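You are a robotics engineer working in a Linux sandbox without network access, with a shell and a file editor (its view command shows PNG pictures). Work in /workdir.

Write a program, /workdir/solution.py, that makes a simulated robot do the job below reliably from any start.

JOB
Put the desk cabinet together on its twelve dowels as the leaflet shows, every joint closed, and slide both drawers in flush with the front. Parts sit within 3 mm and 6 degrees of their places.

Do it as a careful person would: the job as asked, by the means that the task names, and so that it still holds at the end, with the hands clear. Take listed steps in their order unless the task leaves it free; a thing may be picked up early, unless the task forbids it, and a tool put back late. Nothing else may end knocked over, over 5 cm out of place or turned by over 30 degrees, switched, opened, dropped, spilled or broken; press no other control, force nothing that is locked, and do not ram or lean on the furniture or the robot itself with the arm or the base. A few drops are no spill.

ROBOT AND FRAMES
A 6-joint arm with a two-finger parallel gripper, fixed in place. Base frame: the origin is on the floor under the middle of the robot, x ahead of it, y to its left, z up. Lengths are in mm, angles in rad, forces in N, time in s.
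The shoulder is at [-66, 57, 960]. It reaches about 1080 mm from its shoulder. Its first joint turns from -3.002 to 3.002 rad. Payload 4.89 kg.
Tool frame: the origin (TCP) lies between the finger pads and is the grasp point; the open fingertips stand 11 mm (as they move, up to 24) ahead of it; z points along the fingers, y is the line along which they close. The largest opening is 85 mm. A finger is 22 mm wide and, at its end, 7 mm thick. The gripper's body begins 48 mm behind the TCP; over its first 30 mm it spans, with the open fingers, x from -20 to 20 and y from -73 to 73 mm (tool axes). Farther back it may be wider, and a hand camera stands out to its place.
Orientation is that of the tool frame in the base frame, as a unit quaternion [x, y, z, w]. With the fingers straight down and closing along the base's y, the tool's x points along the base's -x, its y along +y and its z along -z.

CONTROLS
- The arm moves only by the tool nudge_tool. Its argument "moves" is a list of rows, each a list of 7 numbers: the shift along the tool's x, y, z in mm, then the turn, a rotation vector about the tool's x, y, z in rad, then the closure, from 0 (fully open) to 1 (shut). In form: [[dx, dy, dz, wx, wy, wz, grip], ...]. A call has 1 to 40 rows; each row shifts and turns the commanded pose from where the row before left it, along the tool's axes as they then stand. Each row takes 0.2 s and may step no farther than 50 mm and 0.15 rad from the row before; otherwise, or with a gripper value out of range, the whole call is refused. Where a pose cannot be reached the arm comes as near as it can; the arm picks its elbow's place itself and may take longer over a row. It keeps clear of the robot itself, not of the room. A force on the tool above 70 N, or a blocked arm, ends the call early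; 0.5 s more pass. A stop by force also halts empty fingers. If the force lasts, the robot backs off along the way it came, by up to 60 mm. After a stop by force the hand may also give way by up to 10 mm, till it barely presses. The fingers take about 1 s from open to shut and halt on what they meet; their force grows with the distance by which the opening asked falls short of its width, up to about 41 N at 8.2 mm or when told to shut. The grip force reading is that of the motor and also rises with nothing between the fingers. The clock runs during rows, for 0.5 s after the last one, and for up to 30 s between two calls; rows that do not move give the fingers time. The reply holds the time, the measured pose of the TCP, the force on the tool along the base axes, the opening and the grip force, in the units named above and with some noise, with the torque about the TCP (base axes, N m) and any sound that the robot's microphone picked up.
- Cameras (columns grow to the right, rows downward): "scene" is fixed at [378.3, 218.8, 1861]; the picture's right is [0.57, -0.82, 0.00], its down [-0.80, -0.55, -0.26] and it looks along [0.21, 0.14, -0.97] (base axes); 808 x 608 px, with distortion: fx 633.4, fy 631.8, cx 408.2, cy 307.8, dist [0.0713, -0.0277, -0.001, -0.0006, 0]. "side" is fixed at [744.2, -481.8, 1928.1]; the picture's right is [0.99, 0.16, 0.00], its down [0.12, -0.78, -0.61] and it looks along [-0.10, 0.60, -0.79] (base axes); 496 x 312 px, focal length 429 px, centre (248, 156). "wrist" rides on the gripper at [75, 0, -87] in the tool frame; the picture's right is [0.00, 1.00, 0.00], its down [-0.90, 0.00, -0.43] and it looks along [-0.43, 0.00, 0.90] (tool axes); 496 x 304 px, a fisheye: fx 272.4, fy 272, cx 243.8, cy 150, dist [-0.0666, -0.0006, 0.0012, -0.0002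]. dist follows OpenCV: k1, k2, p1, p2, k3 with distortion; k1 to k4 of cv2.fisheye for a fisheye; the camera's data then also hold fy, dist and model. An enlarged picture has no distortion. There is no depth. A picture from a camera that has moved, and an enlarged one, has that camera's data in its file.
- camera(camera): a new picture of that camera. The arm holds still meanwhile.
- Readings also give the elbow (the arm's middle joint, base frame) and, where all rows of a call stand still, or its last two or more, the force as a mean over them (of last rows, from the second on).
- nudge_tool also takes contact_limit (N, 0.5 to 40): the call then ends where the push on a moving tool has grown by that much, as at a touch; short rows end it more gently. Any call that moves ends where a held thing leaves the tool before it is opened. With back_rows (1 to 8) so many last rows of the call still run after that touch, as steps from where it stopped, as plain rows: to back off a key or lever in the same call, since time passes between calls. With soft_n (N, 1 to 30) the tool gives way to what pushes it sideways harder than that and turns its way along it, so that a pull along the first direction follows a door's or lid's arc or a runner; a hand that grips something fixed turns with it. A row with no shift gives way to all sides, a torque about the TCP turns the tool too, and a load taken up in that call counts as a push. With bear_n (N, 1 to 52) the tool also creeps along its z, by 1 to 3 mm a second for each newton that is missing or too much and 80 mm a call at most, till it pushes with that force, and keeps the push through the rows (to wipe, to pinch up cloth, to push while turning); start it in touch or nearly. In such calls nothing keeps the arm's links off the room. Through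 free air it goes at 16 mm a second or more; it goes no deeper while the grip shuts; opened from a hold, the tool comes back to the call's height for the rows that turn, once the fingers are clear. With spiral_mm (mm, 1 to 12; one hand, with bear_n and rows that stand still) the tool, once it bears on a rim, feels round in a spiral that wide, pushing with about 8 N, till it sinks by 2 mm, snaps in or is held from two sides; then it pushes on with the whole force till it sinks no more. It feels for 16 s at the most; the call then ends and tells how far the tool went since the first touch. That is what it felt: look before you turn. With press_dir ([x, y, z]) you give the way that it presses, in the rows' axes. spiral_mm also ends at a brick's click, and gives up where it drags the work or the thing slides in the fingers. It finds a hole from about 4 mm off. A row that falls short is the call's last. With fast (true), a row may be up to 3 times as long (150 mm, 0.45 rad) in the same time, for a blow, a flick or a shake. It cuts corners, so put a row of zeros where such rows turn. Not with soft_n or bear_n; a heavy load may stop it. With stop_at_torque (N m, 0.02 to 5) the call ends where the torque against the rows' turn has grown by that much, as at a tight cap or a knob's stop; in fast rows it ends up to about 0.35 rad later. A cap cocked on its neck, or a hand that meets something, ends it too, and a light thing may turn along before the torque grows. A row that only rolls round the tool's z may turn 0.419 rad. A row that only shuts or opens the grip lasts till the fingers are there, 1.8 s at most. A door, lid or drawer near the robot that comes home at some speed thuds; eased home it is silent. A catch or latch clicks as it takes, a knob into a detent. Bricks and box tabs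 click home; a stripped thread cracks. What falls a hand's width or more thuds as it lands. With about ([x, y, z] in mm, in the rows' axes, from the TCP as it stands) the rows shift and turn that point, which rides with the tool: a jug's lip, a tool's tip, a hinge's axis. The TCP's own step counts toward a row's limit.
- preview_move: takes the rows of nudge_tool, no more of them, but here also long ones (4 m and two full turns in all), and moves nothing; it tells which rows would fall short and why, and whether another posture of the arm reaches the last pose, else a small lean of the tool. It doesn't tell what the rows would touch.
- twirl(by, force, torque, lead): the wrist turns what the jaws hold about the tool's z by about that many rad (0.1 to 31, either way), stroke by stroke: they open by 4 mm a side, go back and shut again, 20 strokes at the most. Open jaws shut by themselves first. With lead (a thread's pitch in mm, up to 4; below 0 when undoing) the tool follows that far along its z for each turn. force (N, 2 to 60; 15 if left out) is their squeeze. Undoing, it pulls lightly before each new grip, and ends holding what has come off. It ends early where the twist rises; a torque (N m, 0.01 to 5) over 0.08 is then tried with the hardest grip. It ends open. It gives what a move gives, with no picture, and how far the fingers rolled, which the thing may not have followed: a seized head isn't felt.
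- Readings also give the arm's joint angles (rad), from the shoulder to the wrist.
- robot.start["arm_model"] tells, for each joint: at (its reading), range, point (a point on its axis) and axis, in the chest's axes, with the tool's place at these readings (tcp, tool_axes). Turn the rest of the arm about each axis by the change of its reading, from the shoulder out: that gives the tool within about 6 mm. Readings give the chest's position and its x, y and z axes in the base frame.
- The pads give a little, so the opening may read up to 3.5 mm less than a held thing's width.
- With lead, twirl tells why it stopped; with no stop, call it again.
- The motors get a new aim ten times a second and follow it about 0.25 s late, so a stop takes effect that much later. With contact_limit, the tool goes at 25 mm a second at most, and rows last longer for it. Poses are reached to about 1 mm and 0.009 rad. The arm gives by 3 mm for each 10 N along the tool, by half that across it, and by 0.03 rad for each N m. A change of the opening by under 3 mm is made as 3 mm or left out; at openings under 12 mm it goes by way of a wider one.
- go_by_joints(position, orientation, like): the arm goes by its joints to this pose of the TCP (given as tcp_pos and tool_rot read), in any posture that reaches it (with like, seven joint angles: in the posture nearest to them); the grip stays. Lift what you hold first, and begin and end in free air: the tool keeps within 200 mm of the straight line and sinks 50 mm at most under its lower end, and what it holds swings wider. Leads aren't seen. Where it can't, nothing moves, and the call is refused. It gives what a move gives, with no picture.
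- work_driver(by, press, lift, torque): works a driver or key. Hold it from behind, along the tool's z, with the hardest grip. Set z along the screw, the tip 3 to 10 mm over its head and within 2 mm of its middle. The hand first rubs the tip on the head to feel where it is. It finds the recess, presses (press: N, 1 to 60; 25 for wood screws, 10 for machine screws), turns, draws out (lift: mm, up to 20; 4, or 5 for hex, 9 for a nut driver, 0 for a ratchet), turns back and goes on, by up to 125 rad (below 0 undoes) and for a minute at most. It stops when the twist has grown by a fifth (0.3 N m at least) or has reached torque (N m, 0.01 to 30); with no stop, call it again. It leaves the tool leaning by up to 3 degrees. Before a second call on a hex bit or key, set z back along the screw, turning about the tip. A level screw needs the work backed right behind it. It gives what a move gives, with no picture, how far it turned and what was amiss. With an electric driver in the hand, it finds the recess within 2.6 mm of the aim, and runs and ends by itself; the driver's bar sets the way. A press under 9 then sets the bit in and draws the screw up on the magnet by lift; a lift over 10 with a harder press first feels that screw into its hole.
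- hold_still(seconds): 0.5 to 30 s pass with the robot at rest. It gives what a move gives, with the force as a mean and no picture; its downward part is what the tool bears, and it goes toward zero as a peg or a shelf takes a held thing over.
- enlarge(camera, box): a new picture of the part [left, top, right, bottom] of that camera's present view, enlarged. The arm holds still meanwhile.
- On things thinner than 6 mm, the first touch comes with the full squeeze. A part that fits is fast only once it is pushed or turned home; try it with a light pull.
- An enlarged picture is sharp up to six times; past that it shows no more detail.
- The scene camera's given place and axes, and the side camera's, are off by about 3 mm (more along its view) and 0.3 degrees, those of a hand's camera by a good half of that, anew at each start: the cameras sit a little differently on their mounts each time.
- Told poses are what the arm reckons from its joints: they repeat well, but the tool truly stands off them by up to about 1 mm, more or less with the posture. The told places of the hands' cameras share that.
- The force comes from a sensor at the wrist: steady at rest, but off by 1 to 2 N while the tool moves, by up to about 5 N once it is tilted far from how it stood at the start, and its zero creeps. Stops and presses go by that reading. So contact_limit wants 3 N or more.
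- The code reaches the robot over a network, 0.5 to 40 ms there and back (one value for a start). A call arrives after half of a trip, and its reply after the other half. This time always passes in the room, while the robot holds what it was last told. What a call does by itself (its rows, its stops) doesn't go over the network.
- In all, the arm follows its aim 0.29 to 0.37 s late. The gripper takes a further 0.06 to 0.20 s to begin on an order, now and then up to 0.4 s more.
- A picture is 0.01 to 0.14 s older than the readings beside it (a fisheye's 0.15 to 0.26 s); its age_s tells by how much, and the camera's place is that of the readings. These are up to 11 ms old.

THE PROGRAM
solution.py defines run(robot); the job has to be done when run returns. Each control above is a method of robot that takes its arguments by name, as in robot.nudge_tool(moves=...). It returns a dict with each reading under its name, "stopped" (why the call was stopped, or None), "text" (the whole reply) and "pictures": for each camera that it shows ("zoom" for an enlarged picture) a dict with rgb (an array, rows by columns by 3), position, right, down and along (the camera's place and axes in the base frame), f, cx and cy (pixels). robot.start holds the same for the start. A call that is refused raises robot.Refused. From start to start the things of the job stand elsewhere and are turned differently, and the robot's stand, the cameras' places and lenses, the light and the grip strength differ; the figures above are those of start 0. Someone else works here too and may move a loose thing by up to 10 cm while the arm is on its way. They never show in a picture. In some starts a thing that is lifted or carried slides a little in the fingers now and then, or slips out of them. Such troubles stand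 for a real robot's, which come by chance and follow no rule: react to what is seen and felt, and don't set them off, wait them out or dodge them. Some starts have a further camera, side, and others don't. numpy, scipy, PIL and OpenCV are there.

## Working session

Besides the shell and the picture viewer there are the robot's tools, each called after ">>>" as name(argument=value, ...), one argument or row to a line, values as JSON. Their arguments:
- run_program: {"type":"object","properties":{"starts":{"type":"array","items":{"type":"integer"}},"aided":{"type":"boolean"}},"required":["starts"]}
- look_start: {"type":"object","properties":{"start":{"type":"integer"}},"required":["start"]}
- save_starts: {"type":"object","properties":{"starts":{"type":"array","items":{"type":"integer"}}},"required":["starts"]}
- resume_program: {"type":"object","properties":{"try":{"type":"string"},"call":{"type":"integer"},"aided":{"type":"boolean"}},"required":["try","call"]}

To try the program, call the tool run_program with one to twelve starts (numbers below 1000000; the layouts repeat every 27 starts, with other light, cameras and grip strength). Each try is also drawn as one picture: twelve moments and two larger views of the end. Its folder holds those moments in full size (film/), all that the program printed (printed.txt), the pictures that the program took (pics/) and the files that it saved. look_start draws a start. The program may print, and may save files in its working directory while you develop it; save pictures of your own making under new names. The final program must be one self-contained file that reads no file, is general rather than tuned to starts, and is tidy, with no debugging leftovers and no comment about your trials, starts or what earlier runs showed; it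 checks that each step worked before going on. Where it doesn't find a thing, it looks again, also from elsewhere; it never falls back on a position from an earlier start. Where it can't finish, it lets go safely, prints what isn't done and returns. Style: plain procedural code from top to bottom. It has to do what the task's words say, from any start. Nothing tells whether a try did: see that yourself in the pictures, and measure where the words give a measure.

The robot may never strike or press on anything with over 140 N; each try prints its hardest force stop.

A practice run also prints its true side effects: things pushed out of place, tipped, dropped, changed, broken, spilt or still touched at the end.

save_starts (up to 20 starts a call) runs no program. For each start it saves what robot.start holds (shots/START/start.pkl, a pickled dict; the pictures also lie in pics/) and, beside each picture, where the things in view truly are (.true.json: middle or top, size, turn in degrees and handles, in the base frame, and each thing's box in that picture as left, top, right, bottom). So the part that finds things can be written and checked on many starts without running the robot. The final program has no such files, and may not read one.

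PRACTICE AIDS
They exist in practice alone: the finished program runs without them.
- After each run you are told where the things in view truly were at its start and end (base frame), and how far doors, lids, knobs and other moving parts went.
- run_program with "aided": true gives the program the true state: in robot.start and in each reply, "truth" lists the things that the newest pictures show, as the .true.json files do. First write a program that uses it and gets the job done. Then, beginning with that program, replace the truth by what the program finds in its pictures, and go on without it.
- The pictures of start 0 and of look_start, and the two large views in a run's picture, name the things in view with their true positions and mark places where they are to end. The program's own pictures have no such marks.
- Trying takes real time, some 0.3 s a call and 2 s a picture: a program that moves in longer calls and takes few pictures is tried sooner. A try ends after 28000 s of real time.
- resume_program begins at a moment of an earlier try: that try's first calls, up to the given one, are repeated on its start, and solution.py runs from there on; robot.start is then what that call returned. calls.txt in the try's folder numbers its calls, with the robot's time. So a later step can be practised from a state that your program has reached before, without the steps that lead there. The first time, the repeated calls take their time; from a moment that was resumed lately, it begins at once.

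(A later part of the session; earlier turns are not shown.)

```bash
cd /workdir && cat dev/e_task.py
```

```text
# ---------------------------------------------------------------- choosing a grip
# A grip has the tool's pose in the thing's frame as the fingers close (take) and from then on (hold).

STANDOFF = 55.0
LEAST_ROOM = 2.5
LIFT = shift(z=25)


def tools_round(point, axis, width, pinch):
    """The tool poses that close along the axis with the fingertips, or for a pinch the pads' lowest corner, at the point."""
    down = np.array([0, -1.0, 0] if pinch else [0, 0, -1.0])
    for y in (np.array(axis, float), -np.array(axis, float)):
        for angle in (np.arange(-6, 7) if pinch else np.arange(36)) * math.pi / 18:
            z = math.cos(angle) * down + math.sin(angle) * np.cross(y, down)
            x = np.cross(y, z)
            yield pose(point - z * fingertip(width) - 11 * pinch * np.sign(round(x @ down, 6)) * x, R=np.stack([x, y, z], 1))


def grips_of(shape, nudged=False):
    key = (id(shape), nudged)
    if key not in S["grips"]:
        S["grips"][key] = found = []
        for pinch in (False, True)[:2 - nudged]:
            for point, axis, width, cost in shape.get("pinches" if pinch else "holds", []):
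                if nudged:
                    changes = [(about(point, turn), 4 * np.linalg.norm(turn)) for turn in shape.get("nudges", [])]
                else:
                    changes = [(np.eye(4), 0)] + [(flip, 0.3) for flip in flips_of(shape)]
                found += [dict(hold=hold, take=change @ hold, width=width, open=82 if nudged else width + (12 if pinch else 17),
                               nudged=nudged, pinch=pinch, cost=cost + extra)
                          for hold in tools_round(point, axis, width, pinch) for change, extra in changes]
    return S["grips"][key]


def strain(tools):
    """How awkward these tool poses are: a lean costs most, a camera on the side away from the robot a little."""
    lean = np.arccos(np.clip(-tools[..., 2, 2], -1, 1))
    cost = 3 * lean ** 2 + 0.15 * (1 + dot(tools[..., :3, 0], outward(tools[..., :3, 3])))
    return np.where((lean < 1.1) & reachable(tools, 4), cost, np.inf)


def room(shape, T, grip, way, taking, others):
    """How much room the hand has to take a thing from T or to leave it there; way moves it from there into free air."""
    tool = T @ grip["take" if taking else "hold"]
    path = [tool, tool @ shift(z=-STANDOFF / 2), tool @ shift(z=-STANDOFF)]
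    if not reachable(np.array([tool, path[-1], way @ tool]), 4).all():
        return -1.0
    own = solids(shape, T)
    tests = [(tool, grip["width"] + 8, [] if taking and grip["nudged"] else own)]
    tests += [(P, grip["open"], own) for P in path] + [(way @ tool, grip["width"], [])]
    brush = LEAST_ROOM + 0.5 if grip["pinch"] and abs(T[2, 1]) > 0.9 else 0.0    # a pinch may brush what the thing lies on
    least = 1e3
    for P, opening, itself in tests:
        least = min(least, hand_gap(raised(P, brush), opening, others))
        if least >= LEAST_ROOM:
            least = min(least, 2 * hand_gap(P, opening, itself))
        if least < LEAST_ROOM:
            break
    return least


def round_about(thing):
    return bodies([thing]) + desk_body()


def take_costs(thing, grips):
    """What it costs to take the thing with each grip. After trouble, chance mixes them, so that another grip gets its turn."""
    mix = np.random.default_rng(S["troubles"]).random(len(grips)) * min(1.0, 0.4 * max(0, S["troubles"] - 1))
    lying = "pinches" in thing["shape"] and abs(known(thing)[2, 1]) > 0.85 and thing is not held()
    costs = np.array([np.inf if lying and not grip["pinch"] else grip["cost"] for grip in grips])
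    return costs + strain(known(thing) @ np.array([grip["take"] for grip in grips])) + mix


def plan(thing, goals, way, grips=None):
    """The best grip with which the thing can be taken from where it is to one of the goals, or None."""
    grips = grips or grips_of(thing["shape"])
    shape, T, others = whole(thing), known(thing), round_about(thing)
    costs = take_costs(thing, grips)
    grips, costs = list(itertools.compress(grips, costs < np.inf)), costs[costs < np.inf]
    if not grips:
        return None
    costs = costs[:, None] + 1.5 * strain(np.array(goals)[None] @ np.array([grip["hold"] for grip in grips])[:, None])
    best, lowest, rooms, left = None, np.inf, {}, 400
    for i, j in zip(*np.unravel_index(np.argsort(costs, axis=None), costs.shape)):
        if costs[i, j] >= lowest or left < 0:
            break
        if i not in rooms:
            rooms[i] = 7.0 if thing is held() else room(shape, T, grips[i], LIFT, True, others)
        if rooms[i] >= LEAST_ROOM:
            least = min(rooms[i], room(shape, goals[j], grips[i], way, False, others))
            left -= 30 if best else 1
            if least >= LEAST_ROOM and costs[i, j] + 0.12 * max(0, 7 - least) < lowest:
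                best, lowest = dict(grips[i], room=least), costs[i, j] + 0.12 * max(0, 7 - least)
    return best


def grips_for(thing, rest, nudged):
    """The best few grips that have room where the thing is, and with which it can be turned to this rest."""
    if thing is held():
        return [dict(thing["grip"], hold=inv(thing["seat"]), take=inv(thing["seat"]))]
    grips = [grip for grip in grips_of(thing["shape"], nudged) if (rest @ grip["hold"])[2, 2] < -0.46]
    if not grips:
        return []
    costs = take_costs(thing, grips) + np.array([3 * math.acos(-min(1.0, max(-1.0, (rest @ grip["hold"])[2, 2]))) ** 2 for grip in grips])
    shape, others = whole(thing), round_about(thing)
    fitting = (grips[k] for k in np.argsort(costs) if costs[k] < np.inf and room(shape, known(thing), grips[k], LIFT, True, others) >= LEAST_ROOM)
    return list(itertools.islice(fitting, 20))


# ---------------------------------------------------------------- choosing a place to set a thing down

def drawer_lane(bays=BAY_X):
    """The room in front of the cabinet that a drawer needs on its way in."""
    return dict(boxes=[((x - 48, -222, BASE_TOP + 2), (x + 48, FRONT_Y, 100)) for x in bays])


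def free_spots(thing, rest, taken=(), rim=15):
    """Poses on the desk in which the thing, resting in this way, has room round it, the nearest first."""
    now = known(thing)
    clearance = clearance_map(bodies([thing]) + solids(drawer_lane(), known(named("base"))) + list(taken), rim)
    box = corners(solids(whole(thing), rest))
    footprint = surface([(box.min(0) * [1, 1, 0], box.max(0) * [1, 1, 0] + UP)], 20)[::2]
    places = np.array([(x, y, S["desk"]) for x in range(200, 1000, 20) for y in range(-500, 900, 20)])
    places = places[(distance(places) > 480) & (distance(places) < 880)]
    spots = []
    for turn in np.arange(-5, 7) * math.pi / 6:
        yaw = yaw_of(now @ inv(rest)) + turn
        least = read_off(S["chart"], clearance, places[:, None] + at(pose(yaw=yaw), footprint)).min(1)
        costs = np.linalg.norm(places - now[:3, 3], axis=1) + 30 * abs(turn) + 4 * np.maximum(0, 60 - least)
        spots += [(cost, p, yaw) for cost, p in zip(costs[least > 15], places[least > 15])]
    spots.sort(key=lambda spot: spot[0])
    return [pose(p, yaw) @ rest for _, p, yaw in spots[:10] + spots[10:1200:17]]


def stations(thing, rest):
    """Where the thing can be left in this rest, as (host, pose). A panel stands only in the rack."""
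    if thing["shape"] is PANEL and abs(rest[2, 1]) < 0.5:
        rack = named("rack")
        slots = [p for p in RACK_SEATS if all(guest is thing or abs(guest["seat"][1, 3] - p[1]) > 10 for guest in guests(rack))]
        return [(rack, known(rack) @ pose(p) @ turn @ rest) for p in slots for turn in HALF_TURNS]
    return [(None, T) for T in free_spots(thing, rest)]


def plan_move(thing, rests, will_do):
    """A grip, a host and a pose for leaving the thing in one of the rests, such that will_do() holds with it there; or None."""
    now = dict(thing)
    for nudged, rest in itertools.product((False, True), rests):
        grips = grips_for(thing, rest, nudged)
        for host, T in stations(thing, rest) if grips else []:
            grip = plan(thing, [T], LIFT, grips)
            thing.update(host=None, T=T)
            fine = grip and will_do()
            thing.update(now)
            if fine:
                return grip, host, T
    return None


# ---------------------------------------------------------------- taking and leaving things

HALF_TURNS = [np.eye(4), pose(yaw=math.pi)]


def pick(thing, grip, lift=25):
    """Looks at the thing from close by and takes it. Gives False if it lies so differently that the grip will not do."""
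    def missed(why):
        """What sits in another thing may have been moved along with it, so it does not count as lost at once."""
        return Trouble("the %s %s" % (thing["name"], why)) if thing["host"] and S["troubles"] < 2 else lose(thing, why)

    dbg("pick", thing["name"], "lean %.0f" % math.degrees(math.pi - tilt_of(known(thing) @ grip["take"])), "room %.1f" % grip["room"], grip["hold"][:3, 3], "nudged" * grip["nudged"], "pinch" * grip["pinch"]) #dbg
    S["grip"] = grip["open"]
    travel(known(thing) @ grip["take"] @ shift(z=-STANDOFF))
    view = look(named(thing["host"]) if thing["host"] else thing)
    if thing["host"] and not look_in_seat(thing, view, [0.5, 0.5, 0.2, 0.004, 0.004, 0.004] if thing["shape"] is DOWEL else PLAY, None):
        raise lose(thing, "is not in the " + thing["host"])
    tool = pose_of(thing) @ grip["take"]
    if np.linalg.norm((tool @ shift(z=-STANDOFF) - S["aim"])[:3, 3]) > 12:
        return False
    if room(whole(thing), pose_of(thing), grip, shift(z=lift), True, round_about(thing)) < 1:
        return False
    move([tool @ shift(z=-STANDOFF + 10), tool @ shift(z=-30)], 25)
    if touch(tool, 5, 5) and np.linalg.norm((S["tool"] - tool)[:3, 3]) > 3:
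        raise missed("could not be reached, the fingers met something")
    set_grip(SHUT, 1)
    dbg("  gripped", S["opening"], S["force"]) #dbg
    if not max(0.6 * grip["width"], grip["width"] - 4) < S["opening"] < grip["width"] + (12 if grip["nudged"] else 2.5):
        why = "was not gripped, the fingers closed to %.1f mm" % S["opening"]
        set_grip(grip["open"])
        raise missed(why)
    off = inv(tool) @ S["tool"]
    thing.update(T=pose_of(thing), host="hand", seat=inv(grip["hold"] @ step([off[0, 3], 0, off[2, 3], 0, turn_of(off)[1], 0])), grip=grip)
    thing["stands on"] = None
    if lift:
        move([raised(tool, lift)], 9)
    return True


def tool_for(T):
    """The tool pose that puts the held thing at T."""
    return T @ inv(held()["seat"])


def let_go(host, T):
    """Opens the fingers and backs off; the thing that they held stays at the pose T in that host, or on the desk."""
    thing = held()
    set_grip(thing["grip"]["open"], 1)
    thing.update(host=host and host["name"], T=T, seat=T)
    move([S["aim"] @ shift(z=-32)], 16)


def best_goal(goals, way):
    """Which of the goals suits the held thing as it sits in the fingers, or None."""
    thing = held()
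    grip = dict(thing["grip"], hold=inv(thing["seat"]))
    costs = strain(np.array(goals) @ grip["hold"])
    return next((k for k in np.argsort(costs) if costs[k] < np.inf and room(whole(thing), goals[k], grip, way, False, round_about(thing)) > 0), None)


def set_down(T):
    travel(tool_for(LIFT @ T))
    look_in_hand()
    move([tool_for(raised(T, 14))], 20)
    touch(tool_for(raised(T, -8)), 3.5, 2)
    let_go(None, T)


def lower_in(T, depth, force):
    """Lowers the held thing by that depth into its place at T, feeling for the way in. Gives what it still lacks."""
    tool = tool_for(T)
    caught = 2.5 if held()["shape"] is TOP else depth - 3    # the top can hang on one dowel while its other end sinks

    def lack():
        return S["tool"][2, 3] - tool[2, 3]

    for tries_left in (2, 1, 0):
        touch(raised(tool, -1.5), 5, 2.5)
        dbg("  lowered", round(lack(), 1), S["tool"][:2, 3] - tool[:2, 3]) #dbg
        if caught < lack() < depth + 2.5:
            press(min(force, 12), tool[2, 3], 3)
        if not caught < lack() < depth + 2.5 or not tries_left:
            break
        move([S["aim"]], rest=3, bear_n=10, spiral_mm=3, press_dir=[float(v) for v in -S["aim"][2, :3]])
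        tool = pose(np.r_[S["tool"][:2, 3], tool[2, 3]], R=tool[:3, :3])
        S["aim"] = raised(tool, lack())
    if 1 < lack() < depth - 3:
        press(force, tool[2, 3], 5)
    return lack()


def square_up(goals, way):
    """Stands the held panel on the desk between the loose fingers and grips it anew, as suits the goals best.

    It then sits square in the fingers, and only its place along its length is left to be seen."""
    panel, now = held(), dict(held())
    grips = [grip for grip in grips_of(PANEL) if np.allclose(grip["take"], grip["hold"]) and grip["hold"][1, 1] * panel["seat"][1, 1] > 0.5]
    for T in free_spots(panel, np.eye(4)):
        panel.update(host=None, T=T)
        grip = plan(panel, goals, way, grips)
        panel.update(now)
        if grip and best_goal([T], shift(z=45)) is not None:
            break
    else:
        raise Trouble("the %s finds no place to stand" % panel["name"])
    dbg("square up at", T[:3, 3], "lean %.0f" % math.degrees(math.pi - tilt_of(grip["hold"])), grip["hold"][:3, 3]) #dbg
    travel(tool_for(raised(T, 45)), 0)
    if not touch(tool_for(raised(T, -16)), 3, 3):
        raise Trouble("the %s did not meet the desk" % panel["name"])
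    dbg("  stands at", round(pose_of(panel)[2, 3] - T[2, 3], 1)) #dbg
    set_grip(14, 2)
    move([T @ grip["hold"]], 12, rest=1)
    panel.update(T=T, grip=grip, seat=inv(grip["hold"]))
    set_grip(SHUT, 2)
    view = wrist_view(extent(panel, 20))
    seen, score, _ = fit([view], HELD_PANEL, T, [2, 0.6, 0.2, 0.008, 0.002, 0.008], (20, 0, 0, 0, 0, 0), bodies([panel]))
    dbg("  stood anew", (inv(T) @ seen)[:3, 3], 1000 * turn_of(inv(T) @ seen), round(score, 2)) #dbg
    dbg_fit("anew", view, [(HELD_PANEL, seen)], bodies([panel])) #dbg
    if score > 0.45:
        panel["seat"] = inv(view["tool"]) @ seen
    move([raised(S["aim"], 25)], 9)


def put_in(host, way_in, turns, depth, force, beside=(), aside=0):
    """Puts the held thing into its host and lets go. Tells whether it went in.

    way_in() gives the thing's poses in the host from free air to its seat; the last leg goes down, by depth into a hole or groove.
    The host and the parts beside the seat are looked at first, from aside if the thing hides them.
    A panel that has moved in the fingers, or is held off its middle and would swing at a touch, is squared up first."""
    thing = held()

    def best_path():
        paths = [[known(host) @ seat @ turn for seat in way_in()] for turn in turns]
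        k = best_goal([path[-1] for path in paths], paths[0][0] @ inv(paths[0][-1]))
        return None if k is None else paths[k]

    sure = not (edge_on(thing) and host["shape"] is BASE and abs(at(inv(thing["seat"]), (0, 0, 12))[0]) > 6)
    for least in (0.8, 0.75, 0.65, 0.5):
        if not sure:
            path = [known(host) @ seat for seat in way_in()]
< truncated lines 301-409 >
...rlap(far.shape, hop)
        far[here] = np.minimum(far[here], far[there] + toll[here] * np.linalg.norm(hop))
    ends = np.argwhere((far < np.inf) & (least > 11))
    ends = ends[np.argsort(far[tuple(ends.T)])]
    nodes = [next((node for node in ends if will_do(pose_at(node))), None)]
    if nodes[0] is None:
        return None
    while far[tuple(nodes[-1])] > 0:
        node = nodes[-1]
        nodes.append(node + min(hops, key=lambda hop: far[tuple(node + hop)] + toll[tuple(node)] * np.linalg.norm(hop)))
    return [pose_at(node) for node in ndimage.uniform_filter1d(np.array([start] + nodes[::-1] + nodes[:1], float), 3, 0, mode="nearest")]


def slide_cabinet(path):
    """Slides the cabinet through these poses by its middle upright, as far as the wrist can turn with it."""
    base, upright = named("base"), upright_at(0)
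    path = list(itertools.takewhile(lambda T: abs(yaw_of(T @ inv(path[0]))) < 1.75, path))
    others = bodies([base])

    def goes_along(grip):
        tools = np.array(path) @ upright["seat"] @ grip["hold"]
        return strain(tools).max() < 1.5 and all(hand_gap(T, grip["open"], others) > 4 for T in tools[::2])

    grips = [grip for grip in grips_of(UPRIGHT) if grip["cost"] < 0.6 and goes_along(grip)]
    grip = grips and plan(upright, [path[-1] @ upright["seat"]], LIFT, grips)
    square = min((upright_seat(0) @ turn for turn in HALF_TURNS), key=lambda T: abs(yaw_of(T @ inv(upright["seat"]))))
    dbg("slide cabinet", path[-1][:3, 3] - path[0][:3, 3], math.degrees(yaw_of(path[-1] @ inv(path[0]))), len(path)) #dbg
    if not grip or not pick(upright, grip, 0):
        raise Trouble("the cabinet could not be taken by its middle upright")
    try:
        seat = inv(base["T"]) @ pose_of(upright)
        move([tool_for(T @ inv(path[0]) @ base["T"] @ seat) for T in path[1:]], 6, rest=3, contact_limit=18)
        base["T"] = pose(np.r_[pose_of(upright)[:2, 3], S["desk"]], yaw_of(pose_of(upright) @ inv(seat)))
        look(base)
        move([tool_for(base["T"] @ square)], 3, rest=1)
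    finally:
        let_go(base, square)


def settle_cabinet(drawers_too):
    """Slides the cabinet, if the rest of the job cannot be done where it stands."""
    base = named("base")
    for _ in range(6):
        if cabinet_will_do(known(base), drawers_too):
            return
        survey()
        path = cabinet_path(lambda T: cabinet_will_do(T, drawers_too, 14))
        if path is not None:
            slide_cabinet(path)
            continue
        loose = [thing for thing in S["things"] if not thing["host"] and (thing["shape"] is DRAWER or thing["shape"] is TOP)]
        nearest = min(loose, key=lambda thing: np.linalg.norm((known(thing) - base["T"])[:2, 3]))
        if not drawers_too or not move_thing(nearest, lambda: np.linalg.norm((nearest["T"] - base["T"])[:2, 3]) > 320):
            return


# ---------------------------------------------------------------- getting at a thing that lies badly

def within_grasp(thing):
    return any(grips_for(thing, rest, False) for rest in rests_of(thing["shape"]))


def clear_round(thing):
    """Moves a neighbour that keeps the hand from the thing. Tells whether there is one."""
    if within_grasp(thing):
        return False
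    for other in sorted(neighbours(thing, "holds"), key=lambda other: np.linalg.norm((other["T"] - known(thing))[:2, 3]))[:3]:
        T, other["T"] = other["T"], None
        helps = within_grasp(thing)
        other["T"] = T
        if helps and move_thing(other, lambda: within_grasp(thing)):
            return True
    return False


def tray_under(thing):
    """The drawer or top into which the thing has fallen beyond the fingers' grasp, or may have, if it is seen nowhere. Else None."""
    if thing["host"] or thing["shape"] is DRAWER or "holds" not in thing["shape"]:
        return None
    if thing["T"] is None:
        points, margin = thing["trail"], 0.6 * PATCH
    else:
        points, margin = middle_of(thing["shape"], thing["T"])[None], 0.0
    trays = []
    for tray in neighbours(thing, "tips") if points is not None else []:
        box = corners(solids(tray["shape"], np.eye(4), margin))[:, :2]
        inside = at(inv(tray["T"]), points)[:, :2]
        if ((inside > box.min(0)) & (inside < box.max(0))).all(1).any() and (tray["shape"] is DRAWER or not margin):
            trays.append(tray)
    return trays[S["troubles"] % len(trays)] if trays and (thing["T"] is None or not within_grasp(thing)) else None


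def tip_out(thing, tray):
    """Tips the thing out of the tray, low over a free part of the desk, and puts the tray back."""
    def just_clear(T):
        return raised(T, S["desk"] + 14 - corners(solids(tray["shape"], T))[:, 2].min())

    def tipped_poses():
        lies = [raised(just_clear(step([0, 0, 0, *turn])), -S["desk"]) for turn in tray["shape"]["tips"]]
        spots = [[T for lie in lies for T in free_spots(tray, lie, solids(tray["shape"], tray["T"], 30), rim)] for rim in (60, 15)]
        return [T for poses in spots for T in sorted(poses, key=lambda T: np.linalg.norm((T - tray["T"])[:2, 3]))]

    def tipping(T):
        back = unit(np.cross(T[:3, 2], UP)) * tilt_of(T)
        return [tool_for(just_clear(about(middle_of(tray["shape"], T), back * share) @ T)) for share in np.linspace(0.6, 0, 7)]

    trail = thing["trail"] if thing["T"] is None else tray["T"][None, :3, 3]
    if thing["T"] is not None:
        thing.update(host=tray["name"], seat=inv(tray["T"]) @ thing["T"])
    try:
        take(tray, tipped_poses(), LIFT)
    finally:
        thing.update(host=None, T=None, meant=None, trail=trail)
    tipped = next((T for T in tipped_poses() if best_goal([T], LIFT) is not None and reachable(np.array(tipping(T))).all()), None)
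    if tipped is None:
        raise Trouble("the %s cannot be tipped" % tray["name"])
    dbg("tip out", tray["name"], "at", tipped[:3, 3], "lean %.0f" % math.degrees(math.pi - tilt_of(tool_for(tipped)))) #dbg
    thing["trail"] = np.concatenate([[np.r_[middle_of(tray["shape"], tipped)[:2], S["desk"]]], trail])
    travel(tool_at(within_reach(posture(raised(tipping(tipped)[0], 30)))))
    move(tipping(tipped), 15, rest=5)
    move([tool_at(within_reach(posture(raised(S["aim"], 70))))], 15, rest=5)
    set_down(tray["T"])
    survey()


def fingers_at(point, yaw, lean):
    """The tool pose that puts the lowest corner of the shut fingers at the point."""
    return pointing_down(point, yaw, lean) @ shift(-11 if lean else 0, 0, -fingertip(0))


def contacts_for(thing, way, drag):
    """Points from which the fingertips can come at the thing, to push it along the way or to drag it by its top.

    A thing that stands as it should is only pushed, and only where it does not topple."""
    shape, T = thing["shape"], known(thing)
    box = corners(solids(whole(thing), T))
    middle, low = middle_of(shape, T), box[:, 2].min()
    fallen = "pinches" in shape and (shape is DOWEL or tilt_of(T) > 0.1)
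    points = []
    if drag and fallen:
        points += [middle, *(middle + ([8 * way] if shape is DOWEL else 0.6 * (box[np.argsort(box @ way)[::-2]] - middle)))]
    for part in [] if drag else [corners([body]) for body in solids(shape, T)]:
        across = np.cross(way, part - middle)[:, 2]
        if (fallen or part[:, 2].max() - low < 0.7 * np.ptp(box @ way)) and across.min() < 0 < across.max():
            heights = {round(max(z - 8, low), 1) for z in (part[:, 2].max(), middle[2])[:1 + fallen]}
            points += [np.r_[middle[:2], z] + way * (((part - middle) @ way).min() - 10) for z in sorted(heights, reverse=True)]
    return [point + aside * np.cross(UP, way) for aside in (0, -6, 6, -11, 11)[:5 if fallen else 1] for point in points]


def shove_starts(thing, way, drag):
    """The tool poses from which the shut fingers can move the thing along the way, the handiest first."""
    own, others = solids(whole(thing), known(thing)), bodies([thing])
    yaws = [bearing(known(thing)[:3, 3]) + turn for turn in sorted(np.arange(-5, 7) * math.pi / 6, key=abs)]
    yaws += [yaw_of(known(named("base"))) + k * QUARTER for k in range(4)]
    inward = -np.array(UP) if drag else way
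    for point, lean, yaw in itertools.product(contacts_for(thing, way, drag), (0, 0.3, 0.6, 0.9), yaws):
        tools = np.array([fingers_at(point - back * inward, yaw, lean) for back in range(0, 30, 4)])
        tool = next((tool for tool in tools[reachable(tools, 4)] if hand_gap(tool, 0, own) > 4), None)
        if tool is not None and hand_gap(pose(14 * inward) @ tool, 0, own) < 0 and hand_gap(raised(tool, 5), 0, others) > LEAST_ROOM:
            yield tool


def shove(thing):
    """Pushes, hooks or drags a thing that no grip fits to where it is nearer or has more room. Tells whether there is a way to."""
    now, others = known(thing), bodies([thing])
    points = points_on(whole(thing), now, 8)
    clearance = clearance_map(others)

    def drawback(by):
        return max(0, distance(points.mean(0) + by) - 800) + 1.5 * max(0, 70 - read_off(S["chart"], clearance, points + by).min())

    def helps(way, far):
        return drawback(way * far) < drawback(0) - 8 and all(gap(points + k * way + [0, 0, 2], others) > -1 for k in range(10, far + 10, 10))

    def has_room(tool, by, drag):
        path = [raised(tool, up) for up in (40, 20)] + [pose(k * by) @ raised(tool, -5 if drag else 5) for k in np.linspace(0, 1, 7)]
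        return reachable(np.array(path), 4).all() and all(hand_gap(T, 0, others + desk_body()) > LEAST_ROOM for T in path)

    axes = list(now[:3, :3].T)
    if "pinches" in thing["shape"]:
        axes += [(known(named("base")) @ pose(yaw=k * math.pi / 6))[:3, 0] for k in range(6)]
    ways = [sign * unit(axis * [1, 1, 0]) for axis in axes if abs(axis[2]) < 0.5 for sign in (-1, 1)]
    strokes = [stroke for stroke in itertools.product(ways, (35,) if thing["shape"] is RACK else (35, 70, 110, 150)) if helps(*stroke)]
    strokes.sort(key=lambda stroke: drawback(stroke[0] * stroke[1]) + 0.1 * stroke[1])
    for drag, (way, far) in itertools.product((False, True), strokes):
        tool = next((tool for tool in shove_starts(thing, way, drag) if has_room(tool, (far + 8) * way, drag)), None)
        if tool is not None:
            dbg("shove", thing["name"], way * far, "lean %.0f" % math.degrees(math.pi - tilt_of(tool)), "drag" * drag) #dbg
            thing.setdefault("home", now)
            S["grip"] = SHUT
            travel(raised(tool, 40))
            if touch(raised(tool, -14 if drag else -2), 4, 3):
                move([raised(S["aim"], -3 if drag else 1.5)])
            touch(pose((far + 8) * way) @ S["aim"], 10, 5)
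            move([pose(-6 * way) @ raised(S["aim"], 5 * drag), pose(-6 * way) @ raised(S["aim"], 40)], 10)
            lose(thing, "was shoved")
            thing["trail"] = thing["trail"] + far / 2 * way
            survey()
            return True
    return False


def slide_off(thing):
    """Slides the cabinet away from a thing that lies on the desk close beside it, if there is a way to; the step then begins anew."""
    base, points = named("base"), points_on(thing["shape"], known(thing), 8)
    by_upright = not named("top")["host"] and any(guest["shape"] is UPRIGHT for guest in guests(base))
    if thing["host"] or not by_upright or points[:, 2].min() > S["desk"] + 10 or gap(points, solids(BASE, known(base))) > 40:
        return
    drawers_too = cabinet_will_do(base["T"], True)
    path = cabinet_path(lambda T: gap(points, solids(BASE, T)) > 55 and cabinet_will_do(T, drawers_too, 3))
    if path is not None:
        slide_cabinet(path)
        raise Trouble("the %s lay too close to the cabinet" % thing["name"])


def bring_rack(thing):
    """Moves the rack nearer, if it is far off and the thing is a panel that does not lean on it. Tells whether it did."""
    rack = named("rack")
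    if thing["shape"] is not PANEL or distance(known(rack)[:3, 3]) < 850:
        return False
    if not thing["host"] and gap(points_on(PANEL, known(thing), 8), solids(RACK, rack["T"])) < 3:
        return False
    return move_thing(rack, lambda: distance(rack["T"][:3, 3]) < 800) or shove(rack)


def take(thing, goals, way):
    """Picks the thing up with a grip that suits one of the goals. One that lies badly or out of reach is moved first."""
    def will_do():
        return plan(thing, goals, way)

    surveyed = False
    for _ in range(12):
        if thing is held():
            if best_goal(goals, way) is not None:
                return
            if not surveyed:
                survey()
                surveyed = True
            if not move_thing(thing, will_do):
                break
            continue
        tray = tray_under(thing)
        grip = None if tray else will_do()
        if grip:
            pick(thing, grip)
        elif tray:
            tip_out(thing, tray)
        elif not surveyed:
            survey()
            surveyed = True
        elif not (bring_rack(thing) or move_thing(thing, will_do) or clear_round(thing) or not thing["host"] and shove(thing)):
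            break
    slide_off(thing)
    raise Trouble("no way was found to take the %s" % thing["name"])


def pressing_poses(point, edge):
    """Tool poses that put the shut fingertips on the point, the handiest first.

    On a thin edge, told by its direction, they lie across it, so that they neither slip off nor get it between them."""
    for lean in (0, 0.1, 0.2, 0.3, 0.45):
        if edge is None:
            yaws = [yaw_of(S["aim"]) + math.pi] * (lean == 0) + [bearing(point) + turn for turn in (0, -0.8, 0.8)]
            yield from (fingers_at(point, yaw, lean) for yaw in yaws)
        else:
            across = bearing(point) + wrap(edge + QUARTER - bearing(point), math.pi)
            yield from (pointing_down(point, across + turn, lean) @ shift(z=-fingertip(0)) for turn in (0, -0.6, 0.6))


def push_home(point, above, force, edge):
    """Feels with shut fingers for what stands about that far above the point, and presses it down. Gives how far above the point it ends."""
    options = (T for T in pressing_poses(point, edge) if reachable(raised(T, above + 20), 4))
    tool = next((T for T in options if hand_gap(raised(T, above + 8), 0, bodies()) > 3), None)
    if tool is None:
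        raise Trouble("the hand finds no room to press")
    high = raised(tool, above + 12)
    if np.linalg.norm((high - S["aim"])[:3, 3]) < 45 and np.linalg.norm(turn_of(inv(high) @ S["aim"])) < 0.3:
        move([high], 20)
    else:
        travel(high, 0)
    if S["grip"] != SHUT:
        set_grip(SHUT)
    if touch(raised(tool, -4), 4, 2) and S["tool"][2, 3] > tool[2, 3] + (0.6 if edge is None else 1.2):
        dbg("  touch", round(S["tool"][2, 3] - tool[2, 3], 2)) #dbg
        press(force, tool[2, 3] - 0.2)
    left = S["tool"][2, 3] - tool[2, 3]
    dbg("  pressed", round(left, 2)) #dbg
    move([raised(tool, max(left, 0) + 12)], 15)
    return left
```

```bash
cd /workdir && cat dev/f_run.py
```

```text
# ---------------------------------------------------------------- dowels, uprights, back panels and top

def part_for(place, shape):
    """The part that is meant for this place; at first, the nearest one of its kind that is left."""
    if place not in S["places"]:
        left = [thing for thing in S["things"] if thing["shape"] is shape and thing["name"] not in S["places"].values()]
        S["places"][place] = min(left, key=lambda thing: distance(known(thing)[:3, 3]) if pose_of(thing) is not None else 1e4)["name"]
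    return named(S["places"][place])


def uprights_beside(bay):
    return [upright_at(x) for x in UPRIGHT_X if abs(x - bay) < 60]


def between_uprights(bay, y):
    """The middle between the two uprights of a bay, at this depth."""
    return np.mean([T[0, 3] + T[0, 0] / T[1, 0] * (y - T[1, 3]) for T in (upright["seat"] for upright in uprights_beside(bay))])


def insert(thing, way_in, turns, depth, force, beside=(), aside=0):
    """Takes the thing and puts it into the cabinet, unless it is there."""
    base = named("base")
    if thing["host"] != "base":
        path = [known(base) @ seat for seat in way_in()]
        take(thing, [path[-1] @ turn for turn in turns], path[0] @ inv(path[-1]))
        if not put_in(base, way_in, turns, depth, force, beside, aside):
            raise Trouble("the %s did not go in" % thing["name"])


def drive_home(thing, seat, points, force, edge=None):
    """Presses on these points of a thing that is in the cabinet until it is down on its seat."""
    base = named("base")
    for _ in range(3):
        above = max(0.0, thing["seat"][2, 3] - seat[2, 3])
        lacks = [push_home(at(known(base) @ seat, point), above, force, edge) for point in points]
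        if min(lacks) < -3:
            raise lose(thing, "is not in its place", known(base) @ seat)
        thing["seat"][2, 3] = seat[2, 3] + (max(lacks) - 0.5 if max(lacks) > 1.2 else 0)
        if max(lacks) <= 1.2:
            return
        force = min(1.25 * force, 62)
    if max(lacks) > 2.2:
        raise lose(thing, "stands %.1f mm proud" % max(lacks), known(thing))


def fit_dowel(x, y, upper):
    dowel = part_for(("dowel", x, y, upper), DOWEL)

    def seat(depth):
        if upper:
            mouth = min(at(upright_at(x)["seat"], [(end, 0, UPRIGHT_HEIGHT) for end in HOLE_Y]), key=lambda p: abs(p[1] - y))
            return pose(mouth - [0, 0, depth])
        return shift(x, y, BASE_TOP - depth)

    turns = [pose(yaw=k * math.pi / 6) for k in range(12)]
    insert(dowel, lambda: straight_down(seat(9), 9), turns, 9, 16, [upright_at(x)] if upper else [])
    dowel["stands on"] = upright_at(x)["name"] if upper else None
    drive_home(dowel, seat(UPRIGHT_HOLE_DEPTH if upper else BASE_HOLE_DEPTH), [(0, 0, DOWEL_LENGTH)], 48)


def fit_upright(x):
    upright, depth = part_for(("upright", x), UPRIGHT), DOWEL_LENGTH - BASE_HOLE_DEPTH
    insert(upright, lambda: straight_down(upright_seat(x), depth), HALF_TURNS, depth, 18)
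    drive_home(upright, upright_seat(x), [(0, 0, UPRIGHT_HEIGHT)], 30)


def fit_panel(bay):
    """The panel just fits between the uprights, so it goes down between them askew, is set straight, and then goes to its groove."""
    panel = part_for(("panel", bay), PANEL)
    racked = guests(named("rack"))
    if racked and not panel["host"] and gap(points_on(PANEL, known(panel), 20), solids(BASE, known(named("base")), 70)) > 0:
        panel = racked[0]    # one that has fallen needs the rack to be stood up in, so it comes last
        S["places"]["panel", bay] = panel["name"]

    def place(y, z, yaw=0.0):
        x = between_uprights(bay, y)
        return pose((np.clip(x, bay - 0.4, bay + 0.4) if y == GROOVE_Y else x, y, BASE_TOP + z), yaw)

    def way_in():
        return [place(35, UPRIGHT_HEIGHT + 16, 0.5), place(35, 5, 0.5), place(35, 5), place(GROOVE_Y, 5), place(GROOVE_Y, -GROOVE_DEPTH)]

    insert(panel, way_in, HALF_TURNS, GROOVE_DEPTH, 12, uprights_beside(bay))
    drive_home(panel, way_in()[-1], [(0, 0, PANEL_HEIGHT)], 20, edge=yaw_of(known(named("base"))))


def fit_top():
    top, depth = named("top"), DOWEL_LENGTH - UPRIGHT_HOLE_DEPTH

    def seat():
        middle = np.mean([upright_at(x)["seat"][:2, 3] for x in UPRIGHT_X], 0)
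        return pose(np.r_[middle, BASE_TOP + UPRIGHT_HEIGHT])

    insert(top, lambda: straight_down(seat(), depth), HALF_TURNS, depth, 25, aside=165)
    drive_home(top, seat(), [(x, 0, TOP_THICKNESS) for x in (-98, 98)], 40)


# ---------------------------------------------------------------- the drawers

def tell_drawers():
    """Tells the drawers apart by the colour of one's front, against its plain wooden rim."""
    drawers = sorted((thing for thing in S["things"] if thing["shape"] is DRAWER), key=lambda thing: distance(known(thing)[:3, 3]))
    drawers = drawers[::-1] if S["troubles"] % 2 else drawers
    drawer = drawers[0]
    yaw = yaw_of(drawer["T"]) + QUARTER
    outer = math.cos(yaw - bearing(drawer["T"][:3, 3])) > 0
    view_of(at(drawer["T"], (0, -50, 40)), yaw if outer else yaw + math.pi, 250)
    view = look(drawer)

    def warmth(points):
        points = at(drawer["T"], points)
        points = points[~hidden(view["T"][:3, 3], points, bodies() + view["hand"])]
        if len(points) < 4:
            raise Trouble("the drawer's front is hidden")
        uv = project(view, points).astype(np.float32)
        colour = np.median(cv2.remap(view["img"], uv[None, :, 0], uv[None, :, 1], cv2.INTER_LINEAR)[0], 0)
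        return colour[0] - colour[2]

    across = np.arange(-32, 33, 8)
    front = warmth([(x, y, z) for x in across for y in (DRAWER_FRONT - 0.3, -45.3) for z in (44, 50)])
    front -= warmth([(x, -51.5, 58) for x in across])
    dbg("front colour", front) #dbg
    if abs(front) < 0.15:
        raise Trouble("the drawer's colour is not clear")
    for thing, bay in zip(drawers, BAY_X if front > 0 else BAY_X[::-1]):
        thing["name"] = "yellow drawer" if bay < 0 else "teal drawer"
        S["places"]["drawer", bay] = thing["name"]


def look_at_front(bay):
    """Looks at the cabinet from the front and corrects how its base, uprights and top stand. Gives the picture."""
    base = named("base")
    view_of(at(known(base), (bay, FRONT_Y - 10, 50)), yaw_of(base["T"]) + QUARTER, 220)
    view = look(base)
    look_at_parts(base, [named("top")] + [upright_at(x) for x in UPRIGHT_X], view, None)
    return view


def start_drawer(drawer, bay):
    """Carries the drawer into its bay far enough to stay there by itself.

    The uprights have play and may leave the bay too narrow, so one back corner goes in first and pushes its upright aside."""
    base = named("base")

    def place(depth, lift=4, aside=0, side=0):
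        askew = about((44.2 * side, DRAWER_BACK, 0), (0, 0, 0.1 * side))
        return known(base) @ shift(bay + aside * side, FRONT_Y + depth - DRAWER_BACK, BASE_TOP + lift) @ askew

    def reached():
        return at(inv(known(base)) @ pose_of(drawer), (0, DRAWER_BACK, 0))[1] - FRONT_Y

    for other in [thing for thing in S["things"] if thing["shape"] is DRAWER and not thing["host"] and thing is not drawer]:
        if not held() and gap(points_on(drawer_lane([bay]), known(base), 12), solids(DRAWER, known(other))) < 16:
            survey()
            move_thing(other)
            if gap(points_on(drawer_lane([bay]), known(base), 12), solids(DRAWER, known(other))) < 8:
                raise Trouble("the %s is in the way" % other["name"])
    if not held():
        look_at_front(bay)
    take(drawer, [place(78, 1)], place(-14) @ inv(place(78, 1)))
    travel(tool_for(place(-14)))
    for side in np.sign(bay) * np.array([-1, 1, -1]):
        look_in_hand()
        move([tool_for(place(-6, 4, -3, side))], 10)
        try:
            if not touch(tool_for(place(4.4, 4, -3, side)), 3.5, 1.5):
                touch(tool_for(place(4.4, 4, 3, side)), 3.5, 1)
                dbg("  corner", (inv(place(4.4, 4, 0, side)) @ pose_of(drawer))[:3, 3], S["force"]) #dbg
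                touch(pose(13 * pose_of(drawer)[:3, 1]) @ S["aim"], 4.5, 1.5)
            dbg("  drawer depth", round(reached(), 1), S["force"]) #dbg
            if reached() > 9.5:
                touch(tool_for(place(20)), 9, 2)
                touch(tool_for(place(78, 1.5)), 7, 4)
            dbg("  drawer depth", round(reached(), 1), S["force"]) #dbg
            if reached() > 70 and touch(raised(S["aim"], -9), 3, 1.5):
                dbg("  rests at", (inv(place(78, 0)) @ pose_of(drawer))[:3, 3]) #dbg
                return let_go(base, inv(base["T"]) @ place(reached(), 0))
        finally:
            if drawer is held():
                touch(pose(-(reached() + 14) * pose_of(drawer)[:3, 1]) @ S["aim"], 25, 5)
        move([tool_for(place(-14))], 8, rest=3)
    raise Trouble("the %s did not go into its bay" % drawer["name"])


def push_drawer(drawer, by):
    """Pushes the drawer in by its knob, with the side of the shut fingers."""
    T = known(named("base"))
    inward = T[:3, 1]
    tip = at(pose_of(drawer), (0, KNOB_END - 11, 24 + fingertip(0)))
    tools = [pointing_down(tip, yaw_of(T) + turn) for turn in (QUARTER, -QUARTER)]
    tool = min(tools, key=lambda T: abs(posture(T)[5] - posture(S["aim"])[5]) + 10 * (not reachable(T, 4)))
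    travel(pose(-6 * inward) @ tool, 0)
    touch(pose(by * inward) @ tool, 12 + 6 * S["troubles"], 3 if by > 6 else 1)
    drawer["seat"] = shift(y=(S["tool"][:3, 3] - tip) @ inward) @ drawer["seat"]
    move([pose(-10 * inward) @ S["aim"]], 10)


def pull_drawer(drawer, by):
    """Pulls the drawer out by its knob."""
    base = named("base")
    grip = plan(drawer, [known(drawer)], np.eye(4), grips_of(KNOB))
    if not grip or not pick(drawer, grip, 0):
        raise Trouble("the %s could not be taken by its knob" % drawer["name"])
    try:
        touch(pose(-by * base["T"][:3, 1]) @ S["aim"], 15, 1)
    finally:
        let_go(base, inv(base["T"]) @ pose_of(drawer))


def make_flush(bay, within):
    """Moves the drawer until its front is flush with the cabinet's. Gives the number of moves that it took."""
    drawer = named(S["places"]["drawer", bay])
    lost_motion = 0.2
    for moves in range(8):
        S["grip"] = SHUT
        view = look_at_front(bay)
        drawer["seat"] = pose(np.r_[drawer["seat"][:2, 3], BASE_TOP], yaw_of(drawer["seat"]))    # it lies level on the base
        if not any(look_in_seat(drawer, view, [1, 3, 0, 0, 0, 0.01], (1, span, 0, 0, 0, 0)) for span in (10, 45)):
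            raise lose(drawer, "is not seen in its bay")
        proud = FRONT_Y - at(drawer["seat"], (0, DRAWER_FRONT, 0))[1]
        dbg("  proud", round(proud, 2)) #dbg
        if abs(proud) < within + 0.1 * moves:
            return moves
        if proud > 7:
            push_drawer(drawer, proud - 4)
        elif proud > 0:
            push_drawer(drawer, proud + lost_motion)
            lost_motion += 0.6
        else:
            pull_drawer(drawer, -proud)
    raise Trouble("the %s does not stay flush" % drawer["name"])


def fit_drawer(bay):
    if ("drawer", bay) not in S["places"]:
        tell_drawers()
    drawer = named(S["places"]["drawer", bay])
    if drawer["host"] != "base":
        start_drawer(drawer, bay)
    make_flush(bay, 0.8)


def check_drawers():
    """One drawer may move while the other is pushed, so both are looked at until neither needs a move."""
    if all(sum(make_flush(bay, 1.4) for bay in BAY_X) for _ in range(4)):
        raise Trouble("the drawers do not stay flush")


# ---------------------------------------------------------------- the whole job

def return_rack():
    """Puts the rack back, if it had to be moved."""
    rack = named("rack")
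    if "home" in rack and (rack is held() or np.linalg.norm((known(rack) - rack["home"])[:2, 3]) > 20):
        take(rack, [rack["home"]], LIFT)
        set_down(rack["home"])


def find_all():
    survey()
    calibrate()


def recover():
    """Gets the hand into free air after trouble and looks where everything is."""
    note(S["robot"].hold_still(seconds=1.5))
    S.update(aim=S["tool"], adrift=True)
    if held() and S["opening"] < held()["grip"]["width"] / 2:
        lose(held(), "fell")
    if held():
        touch(raised(S["aim"], 25), 15, 5)
        look_in_hand()
    else:
        touch(S["aim"] @ shift(z=-35), 15, 5)
    survey()
    if held() and S["troubles"] % 2 == 0:
        move_thing(held())


def give_up():
    """Sets down what the hand holds and gets it clear of the desk."""
    for _ in range(3):
        try:
            recover()
            if held() and not move_thing(held()):
                spot = free_spots(held(), np.eye(4))[0][:3, 3]
                travel(pointing_down(spot + [0, 0, 180], bearing(spot)))
                touch(raised(S["aim"], -160), 3.5)
                let_go(None, pose_of(held()))
            return park()
        except (Trouble, S["robot"].Refused, ValueError, IndexError) as trouble:
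            print("letting go: %s" % trouble)


def begin(robot):
    S.clear()
    S.update(robot=robot, things=[], places={}, grips={}, troubles=0, desk=DESK_HEIGHT, mount=np.eye(4), scene_error=np.eye(4),
             grip=FULL_OPENING, adrift=True)
    note(robot.start)
    learn_arm(robot.start)
    pictures = robot.start["pictures"]
    S.update(aim=S["tool"], lens=pictures["wrist"], eye=inv(S["tool"]) @ as_view(pictures["wrist"])["T"], overview=as_view(pictures["scene"]))
    for name, shape in [("leaflet", LEAFLET), ("top", TOP), ("base", BASE), ("drawer 1", DRAWER), ("drawer 2", DRAWER), ("dowel block", HOLDER),
                        ("rack", RACK), ("upright 1", UPRIGHT), ("upright 2", UPRIGHT), ("upright 3", UPRIGHT)]:
        add_thing(name, shape)
    for k, p in enumerate(HOLDER_SEATS):
        add_thing("dowel %d" % (k + 1), DOWEL, "dowel block", pose(p))
    for k, p in enumerate(RACK_SEATS):
        add_thing("back panel %d" % (k + 1), PANEL, "rack", pose(p))


def run(robot):
    begin(robot)
    steps = [("find the parts", find_all, ())]
    steps += [("lower dowel", fit_dowel, (x, y, False)) for x in UPRIGHT_X for y in HOLE_Y]
    steps += [("middle upright", fit_upright, (0,)), ("bring the cabinet within reach", settle_cabinet, (False,))]
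    steps += [("outer upright", fit_upright, (x,)) for x in UPRIGHT_X[::2]]
    steps += [("make room for the drawers", settle_cabinet, (True,))]
    steps += [("back panel", fit_panel, (x,)) for x in BAY_X]
    steps += [("upper dowel", fit_dowel, (x, y, True)) for x in UPRIGHT_X for y in HOLE_Y]
    steps += [("top", fit_top, ())] + [("drawer", fit_drawer, (x,)) for x in BAY_X]
    steps += [("put the rack back", return_rack, ()), ("check the drawers", check_drawers, ()), ("clear the hand", park, ())]
    first = dbg_resume(robot) #dbg
    for k, (name, task, where) in enumerate(steps):
        if k < first: continue #dbg
        dbg_step(k, name, where) #dbg
        for attempt in range(7):
            S["troubles"] = attempt
            try:
                if attempt:
                    recover()
                task(*where)
                break
            except (Trouble, robot.Refused, ValueError, IndexError) as trouble:
                print("%s: %s" % (name, trouble))
                dbg_error(trouble) #dbg
        else:
            give_up()
            print("Not done: " + ", ".join(name for name, _, _ in steps[k:]))
            return
    print("The cabinet is together and both drawers are in.")
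```

```bash
cd /workdir && sed -n 280,412p dev/e_task.py
```

```text
        panel["seat"] = inv(view["tool"]) @ seen
    move([raised(S["aim"], 25)], 9)


def put_in(host, way_in, turns, depth, force, beside=(), aside=0):
    """Puts the held thing into its host and lets go. Tells whether it went in.

    way_in() gives the thing's poses in the host from free air to its seat; the last leg goes down, by depth into a hole or groove.
    The host and the parts beside the seat are looked at first, from aside if the thing hides them.
    A panel that has moved in the fingers, or is held off its middle and would swing at a touch, is squared up first."""
    thing = held()

    def best_path():
        paths = [[known(host) @ seat @ turn for seat in way_in()] for turn in turns]
        k = best_goal([path[-1] for path in paths], paths[0][0] @ inv(paths[0][-1]))
        return None if k is None else paths[k]

    sure = not (edge_on(thing) and host["shape"] is BASE and abs(at(inv(thing["seat"]), (0, 0, 12))[0]) > 6)
    for least in (0.8, 0.75, 0.65, 0.5):
        if not sure:
            path = [known(host) @ seat for seat in way_in()]
            square_up([path[-1] @ turn for turn in turns], path[0] @ inv(path[-1]))
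        path = best_path()
        if path is None:
            return False
        hover = tool_for(path[0])
        if aside:
            sides = [raised(hover, 45) @ shift(30, y, 0) for y in (-aside, aside)]
            hover = tool_at(within_reach(posture(min(sides, key=lambda T: distance(T[:3, 3])))))
        travel(hover)
        sure = look_in_hand(least)
        if not sure:
            continue
        view = look(host)
        if beside:
            look_at_parts(host, beside, view)
        path = best_path()
        if path is None or np.linalg.norm(turn_of(inv(hover) @ tool_for(path[0]))) > 0.3:
            continue
        tools = [tool_for(T) for T in path[:-1]]
        move([pose(np.r_[tools[0][:2, 3], max(hover[2, 3], tools[0][2, 3])], R=tools[0][:3, :3]), tools[0]], 25)
        passed = tools[:1] + list(itertools.takewhile(lambda T: not touch(T, 4 if T is tools[1] else 10, 5), tools[1:]))
        if len(passed) == len(tools):
            lack = lower_in(path[-1], depth, force)
            if lack > 2:
                sure = look_in_hand()
                lack = pose_of(thing)[2, 3] - path[-1][2, 3]
            if sure and lack < min(depth - 4, 12):
                let_go(host, inv(host["T"]) @ raised(path[-1], max(0.0, lack)))
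                return True
        dbg("  retreat", len(passed), len(tools)) #dbg
        for T in passed[::-1]:
            touch(T, 25, 5)
    return False


def straight_down(seat, depth):
    return [raised(seat, depth + 18), seat]


def move_thing(thing, will_do=None):
    """Leaves the thing where will_do() holds, or else in a handier rest or on the way to one. Tells whether there is a way to."""
    def to_handier_rest():
        return plan_move(thing, rests[:-1], lambda: True)

    rests = rests_of(thing["shape"])
    rests = rests if thing is held() else rests[:rest_of(thing) + 1]
    found = (will_do and plan_move(thing, rests, will_do)) or to_handier_rest()
    if not found and len(rests) > 1 and thing is not held():
        found = plan_move(thing, rests[-1:], to_handier_rest)
    found = found or plan_move(thing, rests[-1:], lambda: True)
    if not found:
        return False
    grip, host, T = found
    dbg("move", thing["name"], "from", pose_of(thing)[:3, 3], "to", T[:3, 3], T[2, :3], host and host["name"]) #dbg
    thing.setdefault("home", pose_of(thing))
    if thing is held() or pick(thing, grip):
        if host is None:
            set_down(T)
        else:
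            seat = inv(host["T"]) @ T
            if not put_in(host, lambda: straight_down(seat, RACK_DEPTH), [np.eye(4)], RACK_DEPTH, 8):
                raise Trouble("the %s did not go into the %s" % (thing["name"], host["name"]))
    return True


# ---------------------------------------------------------------- sliding the cabinet to where the work can be done

def upright_at(x):
    return named(S["places"]["upright", x])


def upright_seat(x):
    return pose((x * 1.003, 0, BASE_TOP), QUARTER)


def cabinet_will_do(T, drawers_too, spare=0.0):
    """Whether the arm reaches all uprights with the cabinet at T, and if asked, whether the drawers have their way in."""
    points = [(x, 0, 0) for x in UPRIGHT_X] + [(x, -190, 0) for x in BAY_X if drawers_too]
    if distance(at(T, points)).max() > 888 - spare:
        return False
    leaflet = named("leaflet")
    if not drawers_too or leaflet["T"] is None:
        return True
    hand = at(T, [(x, -200, z) for x in BAY_X for z in (130, 200, 270)])
    leaflet = solids(LEAFLET, leaflet["T"])
    return gap(hand, leaflet, 70.0) > spare and gap(points_on(drawer_lane(), T, 20), leaflet) > spare + 2


def cabinet_path(will_do):
    """The poses through which the cabinet can be slid between the other things to the nearest place that will do, or None."""
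    base = named("base")
    now, start, units = known(base), np.array([24, 24, 27]), np.array([15, 15, 0.125])

    def pose_at(node):
        x, y, turn = (node - start) * units
        return pose(now[:3, 3] + [x, y, 0], yaw_of(now) + turn)

    clearance = clearance_map(bodies([base]))
    footprint = surface([((-117, -65, 0), (117, 65, 1))], 13)[::2]
    xs, ys, turns = (np.arange(-n, n + 1) * size for n, size in zip(start, units))
    places = now[:3, 3] + np.stack(np.meshgrid(xs, ys, [0], indexing="ij"), -1)
    least = np.stack([read_off(S["chart"], clearance, places + at(pose(yaw=yaw_of(now) + turn), footprint)).min(-1) for turn in turns], -1)
    free = (least >= np.clip(least[tuple(start)], 2.5, 7)) & (distance(places) > 500) & (distance(places) < 900)
    toll = np.pad(np.where(free, 1 + 10 / np.maximum(least, 1), np.inf)[1:-1, 1:-1, 1:-1], 1, constant_values=np.inf)
    hops = [np.array(hop) for hop in itertools.product((-1, 0, 1), repeat=3) if any(hop)]
    far = np.full(toll.shape, np.inf)
    far[tuple(start)] = 0
    for _, hop in itertools.product(range(50), hops):
        here, there = overlap(far.shape, hop)
        far[here] = np.minimum(far[here], far[there] + toll[here] * np.linalg.norm(hop))
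    ends = np.argwhere((far < np.inf) & (least > 11))
    ends = ends[np.argsort(far[tuple(ends.T)])]
```

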